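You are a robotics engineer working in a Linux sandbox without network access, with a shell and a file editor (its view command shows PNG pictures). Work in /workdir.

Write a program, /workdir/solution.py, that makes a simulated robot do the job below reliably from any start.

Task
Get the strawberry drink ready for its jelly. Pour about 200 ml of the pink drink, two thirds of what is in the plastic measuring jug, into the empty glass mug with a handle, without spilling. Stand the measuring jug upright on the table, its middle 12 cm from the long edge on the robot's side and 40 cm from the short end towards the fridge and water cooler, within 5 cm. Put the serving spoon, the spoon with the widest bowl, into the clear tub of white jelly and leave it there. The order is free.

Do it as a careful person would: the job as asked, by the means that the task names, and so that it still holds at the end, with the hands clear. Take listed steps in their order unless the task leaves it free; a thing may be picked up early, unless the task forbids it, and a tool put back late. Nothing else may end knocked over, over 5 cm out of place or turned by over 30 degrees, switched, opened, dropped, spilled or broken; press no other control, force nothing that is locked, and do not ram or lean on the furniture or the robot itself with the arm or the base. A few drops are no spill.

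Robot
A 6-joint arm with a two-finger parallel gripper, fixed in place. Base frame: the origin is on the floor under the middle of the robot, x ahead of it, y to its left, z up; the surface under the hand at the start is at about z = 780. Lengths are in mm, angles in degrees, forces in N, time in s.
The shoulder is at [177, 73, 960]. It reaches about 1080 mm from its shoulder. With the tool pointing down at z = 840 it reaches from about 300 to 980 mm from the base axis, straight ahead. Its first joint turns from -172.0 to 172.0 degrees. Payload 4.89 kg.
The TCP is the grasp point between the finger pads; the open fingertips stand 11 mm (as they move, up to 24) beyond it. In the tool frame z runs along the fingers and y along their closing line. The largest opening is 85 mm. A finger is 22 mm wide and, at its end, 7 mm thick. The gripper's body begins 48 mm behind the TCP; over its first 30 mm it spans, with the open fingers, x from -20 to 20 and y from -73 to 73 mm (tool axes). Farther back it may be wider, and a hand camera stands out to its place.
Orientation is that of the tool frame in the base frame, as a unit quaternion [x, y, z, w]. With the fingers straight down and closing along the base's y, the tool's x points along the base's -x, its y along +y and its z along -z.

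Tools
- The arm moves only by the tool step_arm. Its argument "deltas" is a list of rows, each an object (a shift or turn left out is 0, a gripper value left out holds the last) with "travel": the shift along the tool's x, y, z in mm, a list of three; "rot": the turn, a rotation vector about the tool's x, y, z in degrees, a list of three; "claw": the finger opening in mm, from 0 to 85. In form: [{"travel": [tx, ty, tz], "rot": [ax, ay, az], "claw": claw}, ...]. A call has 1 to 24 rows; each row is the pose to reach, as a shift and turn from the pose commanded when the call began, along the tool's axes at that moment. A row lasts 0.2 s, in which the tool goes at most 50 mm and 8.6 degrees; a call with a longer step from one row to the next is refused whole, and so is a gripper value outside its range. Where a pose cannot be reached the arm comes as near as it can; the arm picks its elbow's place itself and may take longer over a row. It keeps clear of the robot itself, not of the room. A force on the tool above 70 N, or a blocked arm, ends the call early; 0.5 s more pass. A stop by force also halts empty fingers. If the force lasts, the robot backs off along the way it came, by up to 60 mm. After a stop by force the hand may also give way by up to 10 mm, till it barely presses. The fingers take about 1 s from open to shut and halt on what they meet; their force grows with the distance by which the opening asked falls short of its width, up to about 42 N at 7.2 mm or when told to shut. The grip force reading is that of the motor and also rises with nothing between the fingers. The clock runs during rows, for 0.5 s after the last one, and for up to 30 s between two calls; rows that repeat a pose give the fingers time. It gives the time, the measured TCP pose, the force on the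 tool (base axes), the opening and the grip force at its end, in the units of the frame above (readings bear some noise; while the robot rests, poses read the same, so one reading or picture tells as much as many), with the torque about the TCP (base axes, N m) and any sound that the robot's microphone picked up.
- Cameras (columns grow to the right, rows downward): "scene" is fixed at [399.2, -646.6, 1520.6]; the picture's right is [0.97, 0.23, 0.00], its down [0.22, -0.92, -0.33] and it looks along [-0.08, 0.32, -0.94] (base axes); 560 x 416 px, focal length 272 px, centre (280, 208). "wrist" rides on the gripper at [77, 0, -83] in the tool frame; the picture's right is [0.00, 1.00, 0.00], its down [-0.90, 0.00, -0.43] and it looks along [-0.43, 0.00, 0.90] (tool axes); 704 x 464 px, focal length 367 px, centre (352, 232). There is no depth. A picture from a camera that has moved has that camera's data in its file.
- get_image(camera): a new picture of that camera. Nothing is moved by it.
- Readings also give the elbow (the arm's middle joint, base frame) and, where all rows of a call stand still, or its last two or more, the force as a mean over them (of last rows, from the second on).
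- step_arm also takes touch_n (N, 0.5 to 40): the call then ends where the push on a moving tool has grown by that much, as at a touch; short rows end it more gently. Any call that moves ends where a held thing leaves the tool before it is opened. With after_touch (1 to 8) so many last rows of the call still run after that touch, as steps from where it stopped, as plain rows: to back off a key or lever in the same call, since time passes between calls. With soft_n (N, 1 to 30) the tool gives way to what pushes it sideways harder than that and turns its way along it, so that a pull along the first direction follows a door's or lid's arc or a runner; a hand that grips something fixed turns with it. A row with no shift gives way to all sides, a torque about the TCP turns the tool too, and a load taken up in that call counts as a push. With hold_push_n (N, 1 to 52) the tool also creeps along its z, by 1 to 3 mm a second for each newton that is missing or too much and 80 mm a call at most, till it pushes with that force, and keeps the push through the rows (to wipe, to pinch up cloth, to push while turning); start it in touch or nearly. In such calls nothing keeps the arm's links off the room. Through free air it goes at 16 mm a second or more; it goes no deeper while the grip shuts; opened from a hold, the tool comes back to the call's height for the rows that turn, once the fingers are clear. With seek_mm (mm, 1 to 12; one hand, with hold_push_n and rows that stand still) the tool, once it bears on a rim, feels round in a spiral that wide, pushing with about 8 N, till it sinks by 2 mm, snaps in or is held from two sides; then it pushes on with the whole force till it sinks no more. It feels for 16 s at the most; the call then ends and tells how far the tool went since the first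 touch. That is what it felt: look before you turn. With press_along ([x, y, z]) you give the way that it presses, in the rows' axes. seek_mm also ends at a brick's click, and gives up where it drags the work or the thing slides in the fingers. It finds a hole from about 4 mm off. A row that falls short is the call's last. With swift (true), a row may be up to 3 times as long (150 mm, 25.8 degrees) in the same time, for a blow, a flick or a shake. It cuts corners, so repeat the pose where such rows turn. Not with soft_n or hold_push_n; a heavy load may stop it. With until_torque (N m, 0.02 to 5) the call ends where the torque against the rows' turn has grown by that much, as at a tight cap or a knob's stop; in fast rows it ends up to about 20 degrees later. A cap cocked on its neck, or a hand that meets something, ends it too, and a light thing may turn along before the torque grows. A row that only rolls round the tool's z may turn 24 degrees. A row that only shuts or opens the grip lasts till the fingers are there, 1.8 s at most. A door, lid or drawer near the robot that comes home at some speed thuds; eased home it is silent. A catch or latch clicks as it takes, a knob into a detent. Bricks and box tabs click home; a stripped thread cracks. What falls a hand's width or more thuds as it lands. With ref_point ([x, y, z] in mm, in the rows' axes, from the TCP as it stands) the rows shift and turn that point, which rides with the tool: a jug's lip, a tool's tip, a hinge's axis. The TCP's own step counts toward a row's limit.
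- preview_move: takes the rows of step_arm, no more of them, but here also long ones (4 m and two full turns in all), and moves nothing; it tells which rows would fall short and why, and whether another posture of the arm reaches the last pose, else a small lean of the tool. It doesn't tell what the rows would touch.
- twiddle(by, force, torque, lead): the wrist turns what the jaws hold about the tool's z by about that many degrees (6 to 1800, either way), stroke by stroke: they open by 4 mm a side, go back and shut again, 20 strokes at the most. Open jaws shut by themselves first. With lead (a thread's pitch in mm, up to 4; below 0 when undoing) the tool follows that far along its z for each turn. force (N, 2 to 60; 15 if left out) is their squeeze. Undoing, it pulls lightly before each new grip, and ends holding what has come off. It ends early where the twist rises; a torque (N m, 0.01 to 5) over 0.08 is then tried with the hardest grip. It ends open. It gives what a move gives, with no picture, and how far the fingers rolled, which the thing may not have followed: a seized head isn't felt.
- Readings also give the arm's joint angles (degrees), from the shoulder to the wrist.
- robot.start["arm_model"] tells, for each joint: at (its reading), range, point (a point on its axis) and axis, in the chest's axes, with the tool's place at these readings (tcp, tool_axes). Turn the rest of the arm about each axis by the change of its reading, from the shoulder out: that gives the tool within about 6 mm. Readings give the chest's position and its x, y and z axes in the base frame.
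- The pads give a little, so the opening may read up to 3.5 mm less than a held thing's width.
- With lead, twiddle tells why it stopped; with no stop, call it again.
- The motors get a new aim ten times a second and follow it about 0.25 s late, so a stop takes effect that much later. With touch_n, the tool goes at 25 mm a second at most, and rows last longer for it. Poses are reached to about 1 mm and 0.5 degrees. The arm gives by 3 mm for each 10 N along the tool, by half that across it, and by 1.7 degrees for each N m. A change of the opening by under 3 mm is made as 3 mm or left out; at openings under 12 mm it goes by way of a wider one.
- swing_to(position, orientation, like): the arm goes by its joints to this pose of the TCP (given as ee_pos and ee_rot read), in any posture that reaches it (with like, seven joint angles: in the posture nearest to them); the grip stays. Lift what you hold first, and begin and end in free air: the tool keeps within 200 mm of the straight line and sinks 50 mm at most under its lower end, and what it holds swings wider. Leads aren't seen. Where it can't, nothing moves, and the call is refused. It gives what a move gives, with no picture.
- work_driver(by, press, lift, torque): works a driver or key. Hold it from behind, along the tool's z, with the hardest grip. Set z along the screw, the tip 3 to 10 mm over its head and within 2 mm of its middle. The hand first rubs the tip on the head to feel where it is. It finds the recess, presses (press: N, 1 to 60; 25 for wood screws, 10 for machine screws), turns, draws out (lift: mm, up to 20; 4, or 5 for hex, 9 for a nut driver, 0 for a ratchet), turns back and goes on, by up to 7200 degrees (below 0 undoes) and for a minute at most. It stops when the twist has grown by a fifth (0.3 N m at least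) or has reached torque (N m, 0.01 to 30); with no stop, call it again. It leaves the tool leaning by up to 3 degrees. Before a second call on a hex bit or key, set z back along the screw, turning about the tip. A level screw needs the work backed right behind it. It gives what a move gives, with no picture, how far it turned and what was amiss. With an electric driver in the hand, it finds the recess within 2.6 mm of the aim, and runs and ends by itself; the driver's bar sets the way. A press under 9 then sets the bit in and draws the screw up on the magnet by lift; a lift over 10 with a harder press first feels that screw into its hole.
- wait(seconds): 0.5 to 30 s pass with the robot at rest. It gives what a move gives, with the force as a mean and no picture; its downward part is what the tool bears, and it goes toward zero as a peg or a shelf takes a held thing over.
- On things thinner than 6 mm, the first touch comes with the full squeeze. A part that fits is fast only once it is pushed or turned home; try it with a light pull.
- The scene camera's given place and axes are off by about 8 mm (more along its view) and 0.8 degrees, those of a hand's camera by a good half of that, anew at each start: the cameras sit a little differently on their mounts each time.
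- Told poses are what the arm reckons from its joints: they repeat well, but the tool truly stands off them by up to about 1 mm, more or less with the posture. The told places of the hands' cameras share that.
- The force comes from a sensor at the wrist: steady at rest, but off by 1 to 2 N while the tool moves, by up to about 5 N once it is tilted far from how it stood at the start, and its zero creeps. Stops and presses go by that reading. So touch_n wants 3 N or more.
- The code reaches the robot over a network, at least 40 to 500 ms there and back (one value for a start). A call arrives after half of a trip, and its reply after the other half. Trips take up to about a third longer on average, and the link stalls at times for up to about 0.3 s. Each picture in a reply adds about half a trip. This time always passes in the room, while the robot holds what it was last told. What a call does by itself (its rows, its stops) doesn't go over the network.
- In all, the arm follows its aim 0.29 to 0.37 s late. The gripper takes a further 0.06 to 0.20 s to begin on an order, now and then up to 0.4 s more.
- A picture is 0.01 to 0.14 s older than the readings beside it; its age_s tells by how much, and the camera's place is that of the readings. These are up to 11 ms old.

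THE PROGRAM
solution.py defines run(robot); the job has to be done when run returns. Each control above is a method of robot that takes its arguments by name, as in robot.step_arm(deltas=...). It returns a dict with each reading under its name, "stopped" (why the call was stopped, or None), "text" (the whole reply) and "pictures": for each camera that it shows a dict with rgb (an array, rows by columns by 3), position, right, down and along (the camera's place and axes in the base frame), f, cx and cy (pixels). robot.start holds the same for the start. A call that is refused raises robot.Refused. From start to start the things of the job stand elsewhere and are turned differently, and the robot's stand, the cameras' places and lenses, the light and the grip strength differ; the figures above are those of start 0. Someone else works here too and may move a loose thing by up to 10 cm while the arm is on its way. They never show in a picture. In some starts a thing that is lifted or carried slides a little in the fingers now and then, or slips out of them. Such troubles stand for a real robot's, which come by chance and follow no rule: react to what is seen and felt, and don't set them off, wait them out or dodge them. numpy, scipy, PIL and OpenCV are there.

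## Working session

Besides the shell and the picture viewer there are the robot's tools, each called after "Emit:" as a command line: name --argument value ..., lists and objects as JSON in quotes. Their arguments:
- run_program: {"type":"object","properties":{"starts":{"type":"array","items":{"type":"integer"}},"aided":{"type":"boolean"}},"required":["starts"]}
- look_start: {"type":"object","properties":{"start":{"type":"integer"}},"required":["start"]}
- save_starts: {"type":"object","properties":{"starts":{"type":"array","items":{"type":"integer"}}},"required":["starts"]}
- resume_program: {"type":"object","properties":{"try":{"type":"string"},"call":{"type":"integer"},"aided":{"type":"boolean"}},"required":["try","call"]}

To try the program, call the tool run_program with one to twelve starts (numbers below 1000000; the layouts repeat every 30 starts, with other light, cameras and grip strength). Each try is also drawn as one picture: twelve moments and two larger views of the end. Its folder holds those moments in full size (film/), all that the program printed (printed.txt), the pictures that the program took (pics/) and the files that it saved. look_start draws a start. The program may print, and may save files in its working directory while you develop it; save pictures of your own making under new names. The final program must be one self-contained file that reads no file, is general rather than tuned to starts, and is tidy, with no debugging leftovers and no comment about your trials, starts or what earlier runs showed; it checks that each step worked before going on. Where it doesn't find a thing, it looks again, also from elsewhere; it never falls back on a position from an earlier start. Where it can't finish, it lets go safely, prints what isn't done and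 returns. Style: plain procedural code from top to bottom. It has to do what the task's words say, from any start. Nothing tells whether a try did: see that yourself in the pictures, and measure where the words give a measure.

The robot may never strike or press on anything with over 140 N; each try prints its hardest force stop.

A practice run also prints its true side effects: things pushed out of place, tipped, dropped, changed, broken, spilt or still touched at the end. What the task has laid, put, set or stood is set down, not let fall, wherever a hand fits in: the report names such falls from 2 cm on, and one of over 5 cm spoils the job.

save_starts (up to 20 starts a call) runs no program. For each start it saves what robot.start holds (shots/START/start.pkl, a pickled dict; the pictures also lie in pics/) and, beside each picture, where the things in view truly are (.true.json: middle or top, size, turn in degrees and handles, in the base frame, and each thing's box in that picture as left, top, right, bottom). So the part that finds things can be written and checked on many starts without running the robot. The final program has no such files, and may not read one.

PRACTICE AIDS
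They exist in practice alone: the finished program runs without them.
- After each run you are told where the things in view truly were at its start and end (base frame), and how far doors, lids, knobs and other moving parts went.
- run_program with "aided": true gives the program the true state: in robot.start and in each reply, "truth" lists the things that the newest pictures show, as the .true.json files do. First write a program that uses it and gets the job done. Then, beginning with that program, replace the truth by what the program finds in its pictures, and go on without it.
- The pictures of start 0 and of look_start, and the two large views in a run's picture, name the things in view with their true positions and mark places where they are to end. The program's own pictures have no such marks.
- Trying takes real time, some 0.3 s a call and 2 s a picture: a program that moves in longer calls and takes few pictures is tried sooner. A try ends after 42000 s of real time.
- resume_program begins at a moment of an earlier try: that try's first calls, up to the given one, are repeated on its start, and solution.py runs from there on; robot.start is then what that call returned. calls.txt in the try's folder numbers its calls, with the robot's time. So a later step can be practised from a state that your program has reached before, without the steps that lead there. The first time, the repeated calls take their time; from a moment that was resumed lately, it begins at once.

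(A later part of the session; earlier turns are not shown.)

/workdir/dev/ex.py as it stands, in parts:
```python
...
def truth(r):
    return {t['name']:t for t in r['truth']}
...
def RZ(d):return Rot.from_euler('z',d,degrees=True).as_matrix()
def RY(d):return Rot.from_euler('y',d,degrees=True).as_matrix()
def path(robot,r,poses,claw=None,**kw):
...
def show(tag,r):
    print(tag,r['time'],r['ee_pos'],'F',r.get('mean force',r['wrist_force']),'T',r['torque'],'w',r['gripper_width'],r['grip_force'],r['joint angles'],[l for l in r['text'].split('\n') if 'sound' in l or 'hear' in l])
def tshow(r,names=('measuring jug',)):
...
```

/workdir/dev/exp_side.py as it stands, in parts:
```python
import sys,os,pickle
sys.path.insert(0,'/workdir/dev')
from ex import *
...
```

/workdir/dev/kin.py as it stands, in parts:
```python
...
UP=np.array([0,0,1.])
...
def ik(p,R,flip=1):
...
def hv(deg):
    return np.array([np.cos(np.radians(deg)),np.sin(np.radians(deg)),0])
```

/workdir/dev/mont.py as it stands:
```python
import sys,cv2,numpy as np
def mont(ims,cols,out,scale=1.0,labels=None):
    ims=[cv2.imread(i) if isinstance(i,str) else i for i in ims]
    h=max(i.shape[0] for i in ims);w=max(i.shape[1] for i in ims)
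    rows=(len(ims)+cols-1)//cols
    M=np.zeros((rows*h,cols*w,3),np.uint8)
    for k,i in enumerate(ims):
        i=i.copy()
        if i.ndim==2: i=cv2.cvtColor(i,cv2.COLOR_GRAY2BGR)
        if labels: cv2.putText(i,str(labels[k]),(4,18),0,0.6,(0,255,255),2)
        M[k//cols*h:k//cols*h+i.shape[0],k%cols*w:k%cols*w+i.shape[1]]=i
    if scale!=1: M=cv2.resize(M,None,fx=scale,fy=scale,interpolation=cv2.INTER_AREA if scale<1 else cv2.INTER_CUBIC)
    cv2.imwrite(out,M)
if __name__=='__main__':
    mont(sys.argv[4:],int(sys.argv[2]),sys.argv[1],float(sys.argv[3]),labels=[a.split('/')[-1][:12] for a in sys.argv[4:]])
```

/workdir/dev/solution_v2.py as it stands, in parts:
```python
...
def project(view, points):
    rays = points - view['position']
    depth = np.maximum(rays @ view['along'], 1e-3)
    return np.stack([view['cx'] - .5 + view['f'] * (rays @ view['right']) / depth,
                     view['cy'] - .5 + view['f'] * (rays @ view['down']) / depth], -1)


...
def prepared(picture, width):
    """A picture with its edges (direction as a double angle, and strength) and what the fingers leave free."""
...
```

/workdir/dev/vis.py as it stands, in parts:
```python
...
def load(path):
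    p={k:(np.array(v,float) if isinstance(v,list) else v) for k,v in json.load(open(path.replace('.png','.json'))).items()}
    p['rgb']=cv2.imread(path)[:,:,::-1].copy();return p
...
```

Emit:
run_program --starts '[2,1]' --aided true

```text
start 2: the program ran to its end; ended at 281 s after 147 calls; force stops 0; side effects: none; picture: runs/028_start2/film.png
truly, at the start (base frame, mm): measuring jug middle [719.0, -114.0, 852.0], turned 51.0 degrees; glass mug middle [410.0, -359.0, 846.0], turned 44.0 degrees; table front strip top [442.0, -442.0, 780.0], turned -135.0 degrees; serving spoon middle [440.0, -608.0, 791.0], turned 55.0 degrees; clear plastic tub middle [715.0, -612.0, 812.0], turned 38.0 degrees
truly, at the end (base frame, mm): measuring jug middle [826.0, -229.0, 852.0], turned 44.0 degrees; glass mug middle [410.0, -359.0, 846.0], turned 44.0 degrees; table front strip top [442.0, -442.0, 780.0], turned -135.0 degrees; serving spoon middle [440.0, -608.0, 791.0], turned 55.0 degrees; clear plastic tub middle [715.0, -612.0, 812.0], turned 38.0 degrees; milk powder sachet middle [997.0, -191.0, 786.0], turned -127.0 degrees; orange drink sachet middle [1068.0, -92.0, 784.0], turned -141.0 degrees; milk powder sachet tear strip middle [1043.0, -225.0, 784.0], turned -127.0 degrees; orange drink sachet tear strip middle [1094.0, -124.0, 784.0], turned -141.0 degrees; melon drink sachet middle [1130.0, -171.0, 784.0], turned -124.0 degrees; sugar bowl lid middle [1107.0, -307.0, 856.0], turned -115.0 degrees; sugar bowl middle [1107.0, -307.0, 812.0], turned -115.0 degrees; melon drink sachet tear strip middle [1165.0, -194.0, 784.0], turned -124.0 degrees; strawberry drink sachet middle [1192.0, -250.0, 784.0], turned -138.0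 degrees
[3.9, 11.8, 0.0, 98.6, 20.3, -133.0, 0.2]
(97, 0, 110) shut 15.0 w 10.8 20.6 (0, [-37.3, 81.1, 6.4])
(97, 0, 110) up 18.1 w 11.2 20.9 (2, [-39.9, 78.9, 5.6])
(97, 0, 110) high 24.2 w 10.8 20.9 (5, [-39.0, 78.7, 5.5])
(97, 0, 110) tilt 28.7 w 10.4 20.3 (50, [-38.3, 80.2, 6.0])
(97, 0, 110) back 35.6 w 10.8 20.6 (4, [-38.2, 78.6, 6.7])
(97, -8, 110) shut 48.9 w 10.8 21.1 (0, [-37.1, 80.2, 2.9])
(97, -8, 110) up 51.8 w 11.2 20.7 (2, [-41.4, 78.5, 4.2])
(97, -8, 110) high 57.7 w 11.6 20.7 (3, [-41.6, 78.1, 4.7])
(97, -8, 110) tilt 62.2 w 11.2 20.9 (49, [-39.2, 80.0, 5.9])
(97, -8, 110) back 69.2 w 11.2 20.8 (3, [-40.1, 78.0, 4.4])
(97, -16, 110) shut 82.5 w 11.2 20.9 (0, [-38.3, 80.2, 3.1])
(97, -16, 110) up 85.5 w 11.6 21.2 (3, [-41.4, 78.5, 7.4])
(97, -16, 110) high 91.7 w 12.0 21.2 (6, [-43.0, 77.3, 6.1])
(97, -16, 110) tilt 95.9 w 11.2 20.4 (46, [-36.2, 82.2, 6.2])
(97, -16, 110) back 102.8 w 11.6 21.0 (7, [-42.4, 78.5, 6.3])
(97, -24, 110) shut 117.4 w 10.8 20.7 (0, [-37.3, 80.6, 5.8])
(97, -24, 110) up 120.2 w 11.2 21.2 (3, [-40.3, 78.9, 9.0])
(97, -24, 110) high 126.4 w 11.2 20.2 (3, [-40.8, 78.5, 10.1])
(97, -24, 110) tilt 130.9 w 11.2 21.2 (49, [-38.7, 80.3, 9.6])
(97, -24, 110) back 137.6 w 11.2 21.0 (3, [-40.2, 78.5, 10.4])
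(97, -8, 114) shut 150.9 w 12.3 20.9 (0, [-40.2, 80.5, 4.6])
(97, -8, 114) up 154.0 w 12.7 20.5 (2, [-44.2, 78.3, 6.4])
(97, -8, 114) high 160.2 w 10.8 20.9 (5, [-40.0, 78.6, 8.2])
(97, -8, 114) tilt 164.7 w 10.4 20.9 (49, [-38.7, 79.8, 8.4])
(97, -8, 114) back 171.6 w 10.8 20.9 (5, [-38.6, 78.8, 9.4])
(97, -16, 114) shut 185.3 w 12.0 20.5 (0, [-39.5, 80.1, 4.3])
(97, -16, 114) up 188.5 w 12.3 20.9 (3, [-43.5, 78.3, 6.1])
(97, -16, 114) high 194.7 w 12.3 20.8 (3, [-43.7, 78.5, 6.7])
(97, -16, 114) tilt 198.9 w 11.2 21.3 (45, [-37.3, 82.6, 7.9])
(97, -16, 114) back 205.7 w 12.0 20.5 (4, [-43.2, 78.5, 9.2])
(97, -8, 110) shut 219.3 w 10.8 20.8 (0, [-36.7, 80.6, 5.1])
(97, -8, 110) up 222.3 w 11.2 20.5 (3, [-40.4, 78.9, 7.5])
(97, -8, 110) high 228.5 w 11.2 21.2 (3, [-39.6, 78.8, 7.9])
(97, -8, 110) tilt 233.1 w 10.8 21.6 (50, [-38.3, 79.9, 8.3])
(97, -8, 110) back 239.9 w 10.8 20.8 (3, [-39.1, 78.5, 7.9])
(97, -16, 110) shut 253.3 w 11.2 20.9 (0, [-36.7, 79.9, 6.8])
(97, -16, 110) up 256.4 w 17.3 2.0 (4, [-42.9, 78.2, 8.9])
(97, -16, 110) high 262.6 w 10.8 20.6 (6, [-39.5, 77.9, 9.5])
(97, -16, 110) tilt 267.0 w 10.8 21.0 (49, [-38.4, 79.6, 10.1])
(97, -16, 110) back 273.9 w 10.1 20.6 (9, [-37.0, 79.5, 9.0])

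start 1: the program ran to its end; ended at 239 s after 158 calls; force stops 0; side effects: none; picture: runs/028_start1/film.png
truly, at the start (base frame, mm): measuring jug middle [684.0, -205.0, 852.0], turned 123.0 degrees; glass mug middle [510.0, -283.0, 846.0], turned -34.0 degrees; table front strip top [442.0, -442.0, 780.0], turned -135.0 degrees; serving spoon middle [301.0, -564.0, 791.0], turned 112.0 degrees; clear plastic tub middle [624.0, -552.0, 812.0], turned -74.0 degrees
truly, at the end (base frame, mm): measuring jug middle [842.0, -305.0, 852.0], turned 66.0 degrees; glass mug middle [510.0, -283.0, 846.0], turned -34.0 degrees; table front strip top [442.0, -442.0, 780.0], turned -135.0 degrees; serving spoon middle [301.0, -564.0, 791.0], turned 112.0 degrees; clear plastic tub middle [624.0, -552.0, 812.0], turned -74.0 degrees; milk powder sachet middle [997.0, -191.0, 786.0], turned -127.0 degrees; milk powder sachet tear strip middle [1043.0, -225.0, 784.0], turned -127.0 degrees; orange drink sachet middle [1068.0, -92.0, 784.0], turned -141.0 degrees; orange drink sachet tear strip middle [1094.0, -124.0, 784.0], turned -141.0 degrees; sugar bowl lid middle [1107.0, -307.0, 856.0], turned -115.0 degrees; sugar bowl middle [1107.0, -307.0, 812.0], turned -115.0 degrees; melon drink sachet middle [1130.0, -171.0, 784.0], turned -124.0 degrees; coconut jelly middle [623.0, -552.0, 790.0]; melon drink sachet tear strip middle [1165.0, -194.0, 784.0], turned -124.0 degrees; strawberry drink sachet middle [1192.0, -250.0, 784.0], turned -138.0 degrees
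[-5.5, 11.0, 0.0, 99.5, 20.5, -129.5, 0.0]
(97, 0, 110) shut 32.1 w 11.2 30.9 (0, [-37.5, 80.6, 4.9])
(97, 0, 110) up 34.2 w 11.2 31.5 (2, [-39.2, 79.2, 5.8])
(97, 0, 110) high 38.9 w 11.2 31.1 (2, [-39.8, 79.2, 6.0])
(97, 0, 110) tilt 42.4 w 11.2 30.9 (47, [-37.0, 80.7, 5.9])
(97, 0, 110) back 48.0 w 11.2 30.8 (2, [-39.5, 78.3, 6.1])
(97, -8, 110) shut 58.3 w 11.2 30.9 (0, [-36.8, 79.8, 3.0])
(97, -8, 110) up 60.5 w 11.2 30.8 (2, [-39.2, 79.1, 4.4])
(97, -8, 110) high 65.4 w 11.7 31.1 (2, [-39.9, 78.7, 5.0])
(97, -8, 110) tilt 68.9 w 10.8 31.0 (47, [-36.9, 81.1, 6.9])
(97, -8, 110) back 74.6 w 11.2 31.0 (2, [-39.4, 78.4, 7.2])
(97, -16, 110) shut 84.7 w 11.2 30.8 (0, [-37.2, 79.7, 5.2])
(97, -16, 110) up 86.8 w 10.8 31.1 (5, [-37.9, 78.7, 10.0])
(97, -16, 110) high 91.7 w 10.8 31.2 (5, [-38.4, 78.8, 9.8])
(97, -16, 110) tilt 95.3 w 10.8 30.9 (49, [-37.3, 78.8, 10.1])
(97, -16, 110) back 100.8 w 9.9 31.1 (7, [-35.5, 78.6, 9.2])
(97, -24, 110) shut 111.6 w 11.2 30.6 (0, [-36.2, 79.9, 6.4])
(97, -24, 110) up 113.7 w 11.7 30.1 (2, [-39.6, 78.6, 8.7])
(97, -24, 110) high 118.6 w 11.7 31.0 (2, [-39.3, 77.9, 8.8])
(97, -24, 110) tilt 121.9 w 11.2 31.0 (47, [-36.1, 80.7, 10.5])
(97, -24, 110) back 127.4 w 11.2 31.3 (2, [-38.9, 78.1, 11.0])
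(97, -8, 114) shut 137.6 w 12.8 30.6 (0, [-38.7, 79.9, 4.4])
(97, -8, 114) up 139.8 w 11.7 30.2 (3, [-40.3, 78.0, 4.6])
(97, -8, 114) high 144.7 w 10.8 30.7 (5, [-38.7, 77.8, 6.6])
(97, -8, 114) tilt 148.2 w 9.9 30.3 (50, [-35.6, 78.7, 6.8])
(97, -8, 114) back 153.8 w 9.9 30.6 (10, [-36.0, 79.0, 3.0])
(97, -16, 114) shut 164.7 w 12.8 30.4 (2, [-39.3, 79.7, 7.3])
(97, -16, 114) up 166.6 w 11.7 30.0 (3, [-40.7, 77.3, 8.6])
(97, -16, 114) high 171.5 w 11.7 30.7 (4, [-40.4, 78.0, 8.4])
(97, -16, 114) tilt 174.8 w 11.2 31.0 (47, [-36.2, 81.1, 10.2])
(97, -16, 114) back 180.4 w 10.3 30.5 (7, [-36.1, 79.0, 10.1])
(97, -8, 110) shut 191.4 w 11.2 31.0 (0, [-36.8, 80.1, 3.6])
(97, -8, 110) up 193.5 w 11.7 30.8 (2, [-39.9, 78.4, 6.9])
(97, -8, 110) high 198.2 w 11.7 31.2 (2, [-39.6, 78.8, 7.1])
(97, -8, 110) tilt 201.7 w 11.2 30.5 (46, [-35.8, 80.4, 7.5])
(97, -8, 110) back 207.2 w 11.2 31.1 (2, [-39.6, 78.7, 8.6])
(97, -16, 110) shut 217.4 w 11.2 31.2 (0, [-36.8, 80.4, 5.6])
(97, -16, 110) up 219.5 w 11.7 30.3 (2, [-39.6, 78.4, 9.4])
(97, -16, 110) high 224.4 w 11.7 30.6 (3, [-39.7, 78.7, 9.3])
(97, -16, 110) tilt 227.7 w 11.2 30.6 (47, [-36.3, 80.4, 11.5])
(97, -16, 110) back 233.4 w 9.9 31.2 (5, [-34.6, 78.6, 9.4])
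```

```bash
cd /workdir && cp dev/solution_v2.py solution.py; ls runs/028_start1/pics/*wrist.png | xargs -n1 basename | tr '\n' ' ' | cut -c1-700; F=($(ls runs/028_start1/pics/*wrist.png)); python3 dev/mont.py view/a.png 3 0.65 ${F[3]} ${F[4]} ${F[5]} ${F[6]} ${F[7]} ${F[8]} ${F[28]} ${F[31]} ${F[32]}
```

```text
000_wrist.png 003_wrist.png 015_wrist.png 019_wrist.png 024_wrist.png 026_wrist.png 030_wrist.png 033_wrist.png 037_wrist.png 042_wrist.png 046_wrist.png 049_wrist.png 052_wrist.png 055_wrist.png 059_wrist.png 064_wrist.png 068_wrist.png 071_wrist.png 074_wrist.png 077_wrist.png 081_wrist.png 086_wrist.png 090_wrist.png 093_wrist.png 096_wrist.png 099_wrist.png 102_wrist.png 107_wrist.png 112_wrist.png 114_wrist.png 117_wrist.png 120_wrist.png 123_wrist.png 128_wrist.png 132_wrist.png 135_wrist.png 138_wrist.png 140_wrist.png 144_wrist.png 148_wrist.png 153_wrist.png 155_wrist.png 159_wrist.png 161_wrist.png 164_wrist.png 169_wrist.png 173_wrist.png 175_wrist.png 179_wrist.png 181_wrist.png 
```

View /workdir/view/a.png

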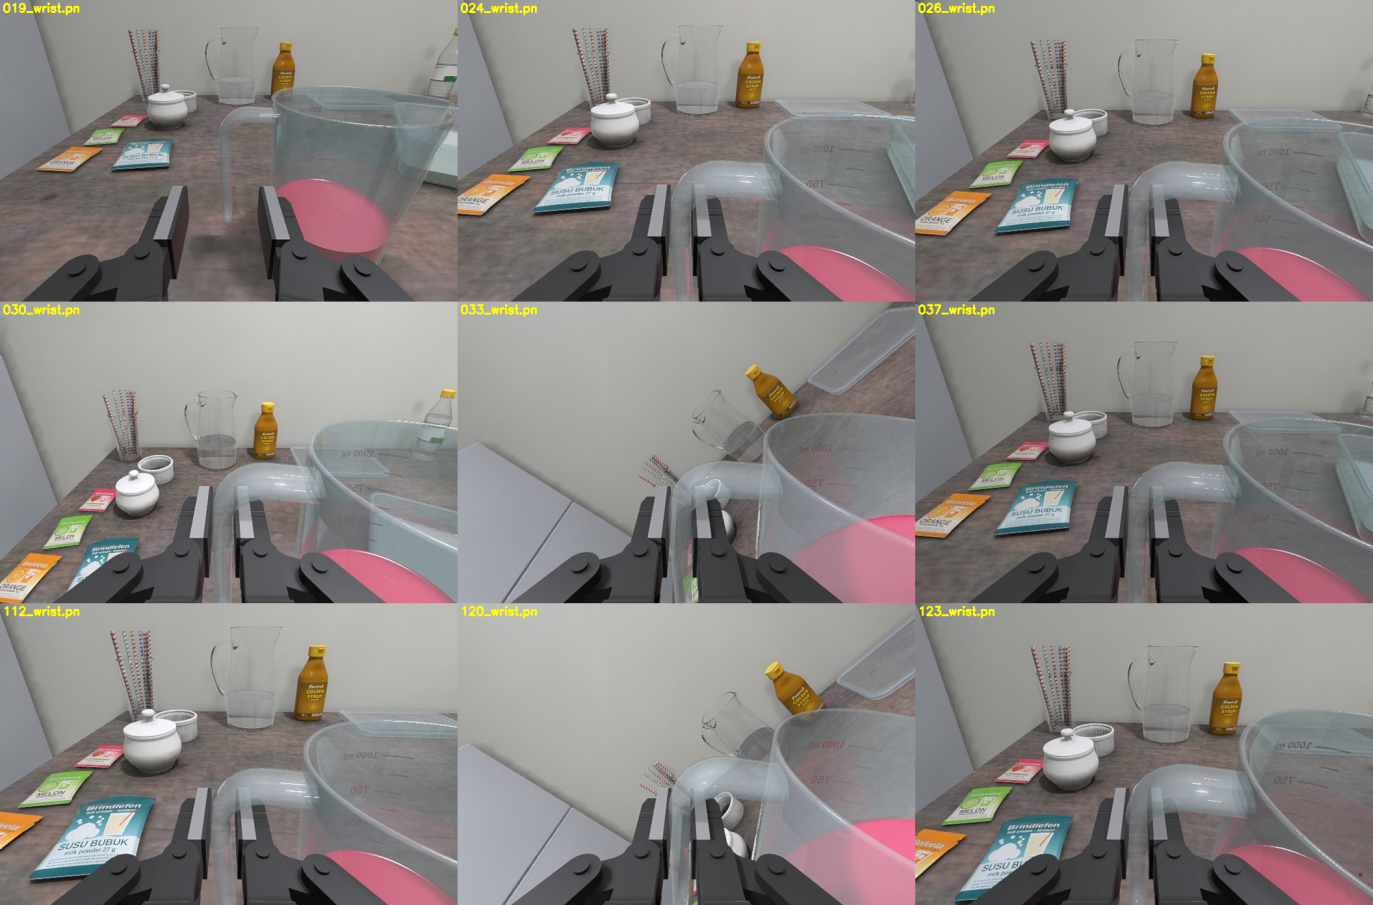

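View /workdir/runs/028_start1/film.png

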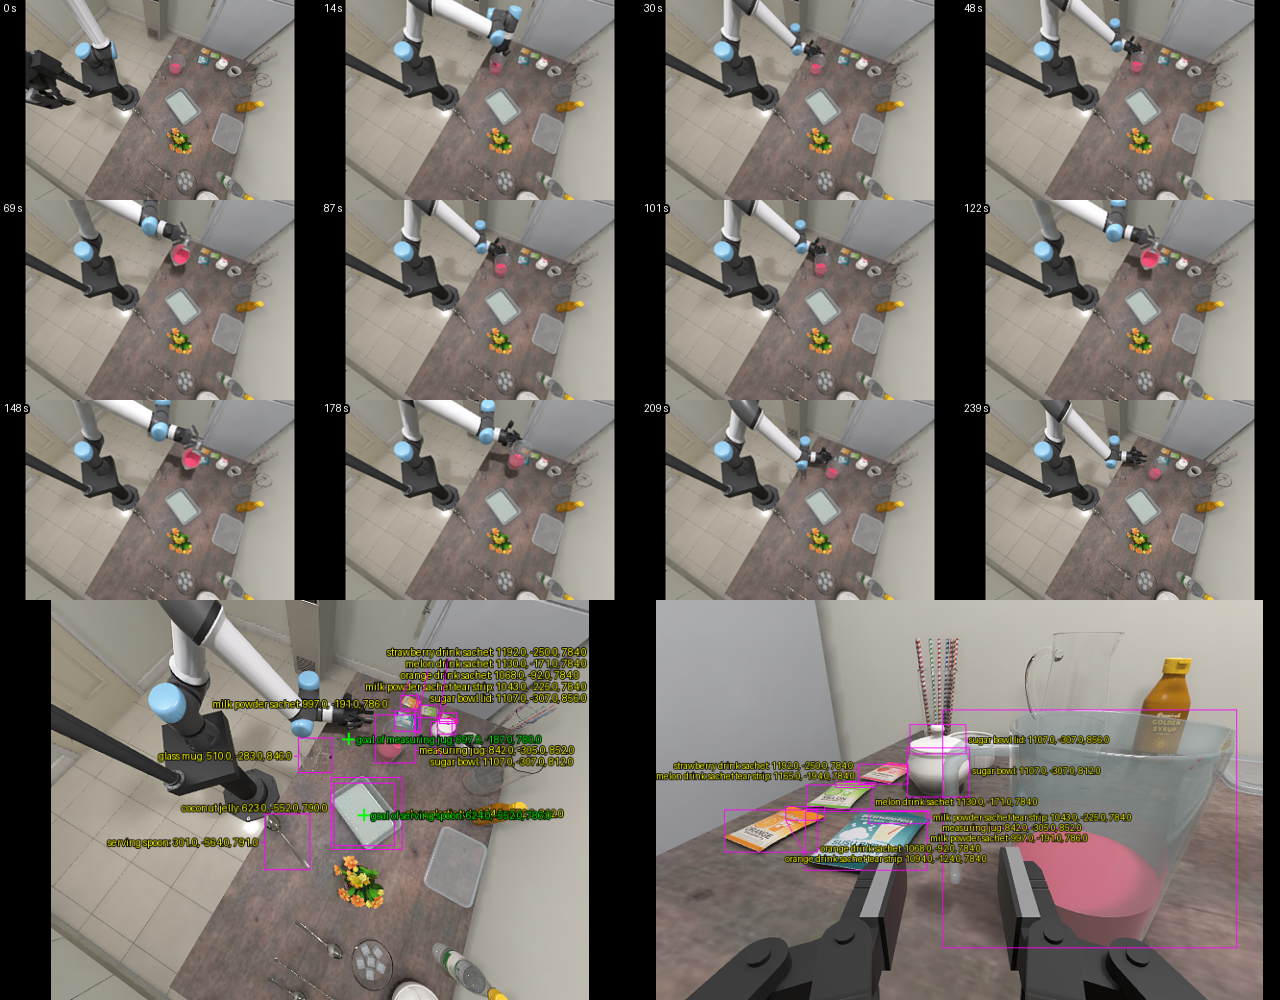

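```bash
cd /workdir && cat > solution.py <<'E'
import sys
sys.path.insert(0,'/workdir/dev')
from ex import *
def run(robot):
    def rep(tag,r):
        t=truth(robot.get_image(camera='wrist')).get('serving spoon')
        print(tag,r['time'],r['ee_pos'],r['gripper_width'],t and (t['centre'],t['yaw'],t['tilt']))
        return t
    r=robot.start
    print(rep('start',r))
    r=robot.step_arm(deltas=[{'claw':45}]);rep('45',r)
    for k in range(4):
        r=robot.step_arm(deltas=[{'travel':[0,0,12.5]},{'travel':[0,0,25]}]);rep('down',r)
    r=robot.step_arm(deltas=[{'claw':0}]);rep('shut',r)
    r=robot.step_arm(deltas=[{'travel':[0,0,-10*k]} for k in (1,2,3)]);rep('up',r)
E
```

```text
(no output)
```

Emit:
resume_program --try "runs/027_start0" --call 29 --aided true

```text
start 0: the program ran to its end; ended at 69 s after 15 calls; force stops 0; side effects: none; picture: runs/029_start0/film.png
truly, at the start (base frame, mm): measuring jug middle [700.0, -307.0, 852.0], turned -163.0 degrees; glass mug middle [525.0, -467.0, 846.0], turned 59.0 degrees; table front strip top [442.0, -513.0, 780.0], turned -135.0 degrees; serving spoon middle [170.0, -806.0, 791.0], turned 74.0 degrees; clear plastic tub middle [666.0, -644.0, 812.0], turned 43.0 degrees
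truly, at the end (base frame, mm): measuring jug middle [700.0, -307.0, 852.0], turned -163.0 degrees; glass mug middle [525.0, -467.0, 846.0], turned 59.0 degrees; table front strip top [442.0, -513.0, 780.0], turned -135.0 degrees; serving spoon middle [89.0, -850.0, 791.0], turned 51.0 degrees; clear plastic tub middle [666.0, -644.0, 812.0], turned 43.0 degrees; spoon middle [318.0, -983.0, 789.0], turned -49.0 degrees; artificial flower bunch middle [496.0, -839.0, 877.0], turned -135.0 degrees; woven flower basket middle [511.0, -843.0, 826.0], turned -135.0 degrees
start 59.6 [176.1, -792.0, 906.5] 85.3 ([170.0, -806.0, 791.0], 74.0, 0)
{'name': 'serving spoon', 'centre': [170.0, -806.0, 791.0], 'size': [268.0, 57.0, 21.0], 'yaw': 74.0, 'tilt': 0, 'foot_top_z': [780.0, 802.0], 'handles': [[160.0, -842.0, 790.0]]}
45 61.2 [176.1, -792.0, 906.6] 45.1 ([170.0, -806.0, 791.0], 74.0, 0)
down 62.5 [176.1, -791.7, 882.1] 45.1 ([170.0, -806.0, 791.0], 74.0, 0)
down 63.7 [176.1, -791.6, 857.0] 45.1 ([128.0, -849.0, 791.0], 74.0, 10)
down 65.0 [176.1, -791.8, 831.7] 45.1 ([110.0, -874.0, 791.0], 76.0, 17)
down 66.2 [176.2, -791.7, 807.4] 45.1 ([114.0, -875.0, 796.0], 77.0, 28)
shut 67.8 [176.4, -792.2, 807.3] 0.0 ([95.0, -853.0, 807.0], 52.0, 49)
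up 69.2 [176.3, -792.0, 836.9] 0.0 ([89.0, -850.0, 791.0], 51.0, 13)
```

```bash
cd /workdir && cp dev/solution_v2.py solution.py; python3 - <<'E'
import sys;sys.path.insert(0,'dev')
import json,glob,cv2,numpy as np,pickle
from mont import mont
import solution as S
ims=[];L=[]
for s in range(20):
    f=glob.glob(f'shots/{s}/**/*scene*.true.json',recursive=True)[0]
    T=json.load(open(f));T=T['things'] if isinstance(T,dict) and 'things' in T else T
    T={t['name']:t for t in T}
    st=pickle.load(open(f'shots/{s}/start.pkl','rb'));p=st['pictures']['scene']
    v=S.prepared(p,85)
    if 'glass mug' not in T: continue
    c=np.array(T['glass mug']['centre'])
    u=S.project(v,c[None])[0].astype(int)
    im=cv2.copyMakeBorder(p['rgb'][...,::-1].copy(),50,50,50,50,0)[u[1]:u[1]+100,u[0]:u[0]+100]
    ims.append(cv2.resize(im,None,fx=2.6,fy=2.6,interpolation=cv2.INTER_CUBIC));L.append(s)
    print(s,np.round(p['position']),p['f'],end='; ')
mont(ims,5,'view/a.png',1,L)
E
```

```text
0 [ 399. -647. 1521.] 272.2; 1 [ 401. -647. 1520.] 187.7; 2 [ 221. -647. 1520.] 208.8; 3 [ 222.  493. 1523.] 289.4; 4 [  55. -500. 1521.] 203.2; 5 [ 223. -650. 1520.] 194.4; 6 [ 399. -646. 1521.] 230.4; 7 [ 222. -501. 1520.] 188.3; 8 [  52. -646. 1521.] 215.0; 9 [ 398. -648. 1520.] 187.7; 10 [  54. -650. 1521.] 242.9; 11 [ 404.  641. 1367.] 223.9; 12 [  53. -647. 1521.] 187.7; 13 [ 398. -649. 1520.] 187.7; 14 [  54. -502. 1521.] 199.1; 15 [ 399. -499. 1520.] 199.1; 16 [ 399. -647. 1521.] 209.5; 17 [ 400. -500. 1520.] 244.8; 18 [ 403.  640. 1368.] 255.3; 19 [  54. -499. 1521.] 187.7; 
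```

View /workdir/view/a.png

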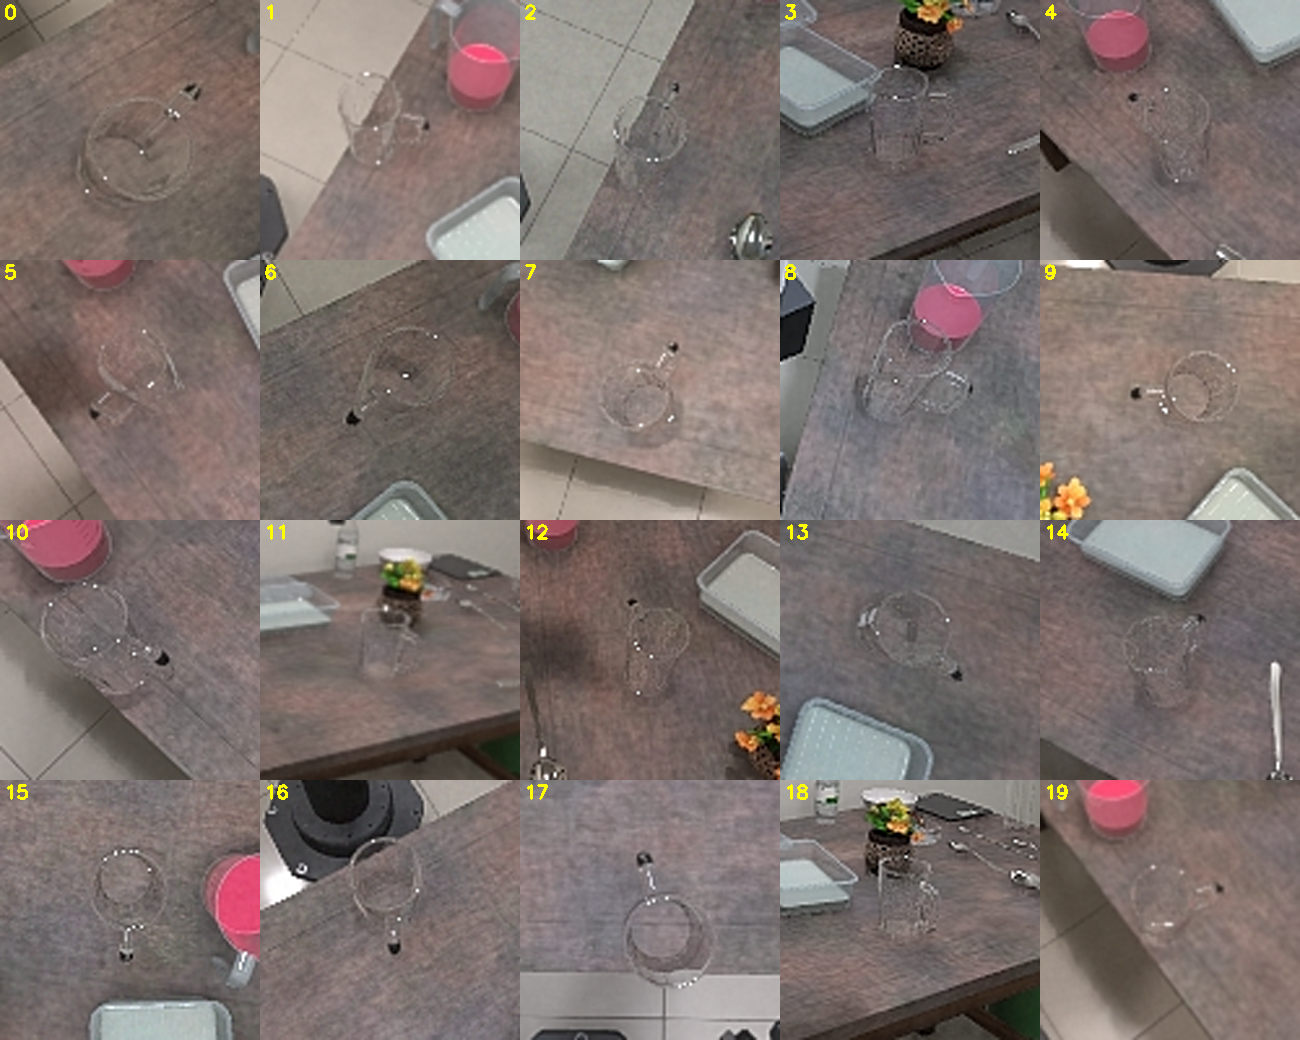

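```bash
cd /workdir && cat > dev/reach_side.py <<'E'
import sys;sys.path.insert(0,'/workdir/dev')
from ex import *
H=np.array([[0,1,0],[0,0,1],[1,0,0.]]);G=np.array([98.5,0,109]);LIP=np.array([-70,0,145.])
def jp(o,yaw,t=0):
    J=RZ(yaw)@RY(-t);return o+J@G,J@H
def f(p):
    q=ik(*p,-1)
    return 'none' if q is None else str(q.round().astype(int).tolist())
for g in ([697,-258],[697,-187],[626,-187],[662,-152],[626,-258],[800,-90]):
    for yaw in (-145,-155):
        p=jp(np.r_[g,780],yaw)
        print(g,yaw,f(p),f((p[0]-85*p[1][:,2],p[1])),f((p[0]+200*UP,p[1])))
for m in ([490,-270],[396,-376],[300,-480],[513,-488],[480,-530],[330,-330],[560,-580]):
    m=np.r_[m,780.];b=np.degrees(np.arctan2(m[1],m[0]-60))
    print('mug',m,round(b))
    for dy in (-105,-115,-125):
        yaw=b+dy
        out=[]
        d=hv(yaw+90)
        look=(m-150*d-130*hv(yaw)+UP*(109+170),RZ(yaw)@H)
        for t in (0,52,80):
            a=np.interp(t,[0,30,52,64,80],[168,108,42,21,18])
            out.append(f(jp(m+8*hv(yaw)+(132+a)*UP-RZ(yaw)@RY(-t)@LIP,yaw,t)))
        print('   ',dy,'look',f(look),*out)
E
python3 dev/reach_side.py
```

```text
[697, -258] -145 [-34, 30, 119, 60, -111, 0] [-28, 25, 130, 65, -117, 0] [-34, 9, 110, 29, -111, 0]
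[697, -258] -155 [-27, 32, 116, 58, -128, 0] [-20, 28, 123, 62, -135, 0] [-27, 12, 107, 28, -128, 0]
[697, -187] -145 [-25, 29, 122, 61, -120, 0] [-17, 25, 130, 65, -128, 0] [-25, 8, 112, 29, -120, 0]
[697, -187] -155 [-19, 31, 117, 59, -136, 0] [-9, 29, 123, 61, -146, 0] [-19, 11, 108, 29, -136, 0]
[626, -187] -145 [-30, 23, 133, 67, -115, 0] [-22, 20, 142, 71, -123, 0] [-30, -2, 122, 30, -115, 0]
[626, -187] -155 [-22, 25, 129, 65, -133, 0] [-12, 23, 134, 67, -143, 0] [-22, 1, 119, 30, -133, 0]
[662, -152] -145 [-22, 26, 128, 64, -123, 0] [-13, 23, 135, 68, -132, 0] [-22, 3, 117, 30, -123, 0]
[662, -152] -155 [-15, 28, 123, 62, -140, 0] [-5, 27, 127, 64, -150, 0] [-15, 6, 113, 30, -140, 0]
[626, -258] -145 [-40, 25, 131, 66, -105, 0] [-35, 20, 141, 71, -110, 0] [-40, 0, 120, 30, -105, 0]
[626, -258] -155 [-33, 26, 128, 64, -122, 0] [-24, 23, 135, 68, -131, 0] [-33, 3, 117, 30, -122, 0]
[800, -90] -145 [-9, 38, 104, 51, -136, 0] [-2, 35, 110, 55, -143, 0] [-9, 21, 95, 25, -136, 0]
[800, -90] -155 [-5, 41, 97, 48, -150, 0] [3, 39, 101, 50, -158, 0] [-5, 25, 89, 23, -150, 0]
mug [ 490. -270.  780.] -32
    -105 look [-6, -11, 135, 34, -131, 0] [-89, -14, 140, 36, -48, 0] [-82, -17, 138, 31, -55, -52] [-65, -18, 135, 26, -72, -80]
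    -115 look [-1, 1, 125, 35, -146, 0] [-84, -21, 144, 33, -63, 0] [-74, -21, 141, 29, -73, -52] [-55, -17, 134, 27, -92, -80]
    -125 look [1, 10, 114, 34, -158, 0] [-74, -24, 146, 31, -83, 0] [-62, -21, 141, 29, -95, -52] [-44, -14, 132, 28, -113, -80]
mug [ 396. -376.  780.] -48
    -105 look [-22, -11, 135, 34, -131, 0] [-106, -15, 140, 35, -47, 0] [-99, -18, 139, 31, -55, -52] [-82, -19, 135, 26, -71, -80]
    -115 look [-17, 0, 125, 35, -147, 0] [-101, -22, 144, 32, -62, 0] [-91, -22, 141, 29, -73, -52] [-72, -18, 135, 26, -92, -80]
    -125 look [-15, 10, 114, 34, -159, 0] [-91, -25, 146, 31, -83, 0] [-78, -22, 141, 29, -95, -52] [-61, -14, 132, 28, -113, -80]
mug [ 300. -480.  780.] -63
    -105 look [-40, -8, 132, 35, -128, 0] [-115, -9, 136, 37, -54, 0] [-108, -12, 135, 33, -61, -52] [-93, -13, 131, 28, -75, -80]
    -115 look [-35, 3, 122, 35, -144, 0] [-109, -15, 140, 35, -69, 0] [-100, -15, 137, 32, -78, -52] [-84, -12, 130, 28, -95, -80]
    -125 look [-32, 13, 111, 33, -156, 0] [-99, -17, 142, 34, -89, 0] [-89, -15, 137, 32, -99, -52] [-74, -9, 128, 29, -114, -80]
mug [ 513. -488.  780.] -47
    -105 look [-32, 6, 118, 35, -120, 0] [-82, 9, 118, 37, -70, 0] [-77, 7, 116, 34, -75, -52] [-67, 7, 113, 29, -85, -80]
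    -115 look [-26, 15, 107, 33, -136, 0] [-77, 6, 122, 38, -85, 0] [-71, 5, 119, 34, -91, -52] [-61, 7, 112, 29, -101, -80]
    -125 look [-23, 24, 95, 29, -149, 0] [-69, 4, 124, 38, -103, 0] [-64, 5, 119, 34, -108, -52] [-55, 9, 110, 29, -118, -80]
mug [ 480. -530.  780.] -52
    -105 look [-37, 8, 117, 35, -120, 0] [-86, 10, 117, 37, -71, 0] [-81, 9, 115, 33, -76, -52] [-71, 8, 111, 29, -86, -80]
    -115 look [-31, 16, 106, 32, -135, 0] [-80, 7, 120, 37, -86, 0] [-75, 7, 117, 34, -92, -52] [-65, 9, 110, 29, -102, -80]
    -125 look [-28, 25, 93, 28, -148, 0] [-73, 6, 122, 38, -103, 0] [-68, 7, 117, 34, -109, -52] [-59, 11, 108, 29, -118, -80]
mug [ 330. -330.  780.] -51
    -105 look [-14, -18, 140, 31, -142, 0] [-134, -32, 149, 27, -21, 0] [-127, -38, 147, 19, -29, -52] [-104, -39, 144, 15, -52, -80]
    -115 look [-10, -6, 130, 35, -155, 0] [-142, -51, 153, 13, -23, 0] [-124, -48, 150, 12, -42, -52] [-87, -37, 143, 16, -79, -80]
    -125 look [-10, 4, 121, 35, -166, 0] none [-105, -48, 150, 11, -71, -52] [-69, -30, 141, 20, -107, -80]
mug [ 560. -580.  780.] -49
    -105 look [-37, 17, 105, 32, -117, 0] [-77, 21, 102, 33, -77, 0] [-73, 20, 100, 30, -81, -52] [-65, 20, 96, 26, -89, -80]
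    -115 look [-32, 25, 93, 28, -132, 0] [-73, 18, 106, 34, -92, 0] [-68, 18, 103, 31, -96, -52] [-60, 20, 96, 26, -104, -80]
    -125 look [-29, 34, 78, 23, -145, 0] [-67, 17, 108, 35, -108, 0] [-62, 18, 103, 31, -112, -52] [-55, 22, 93, 25, -119, -80]
```

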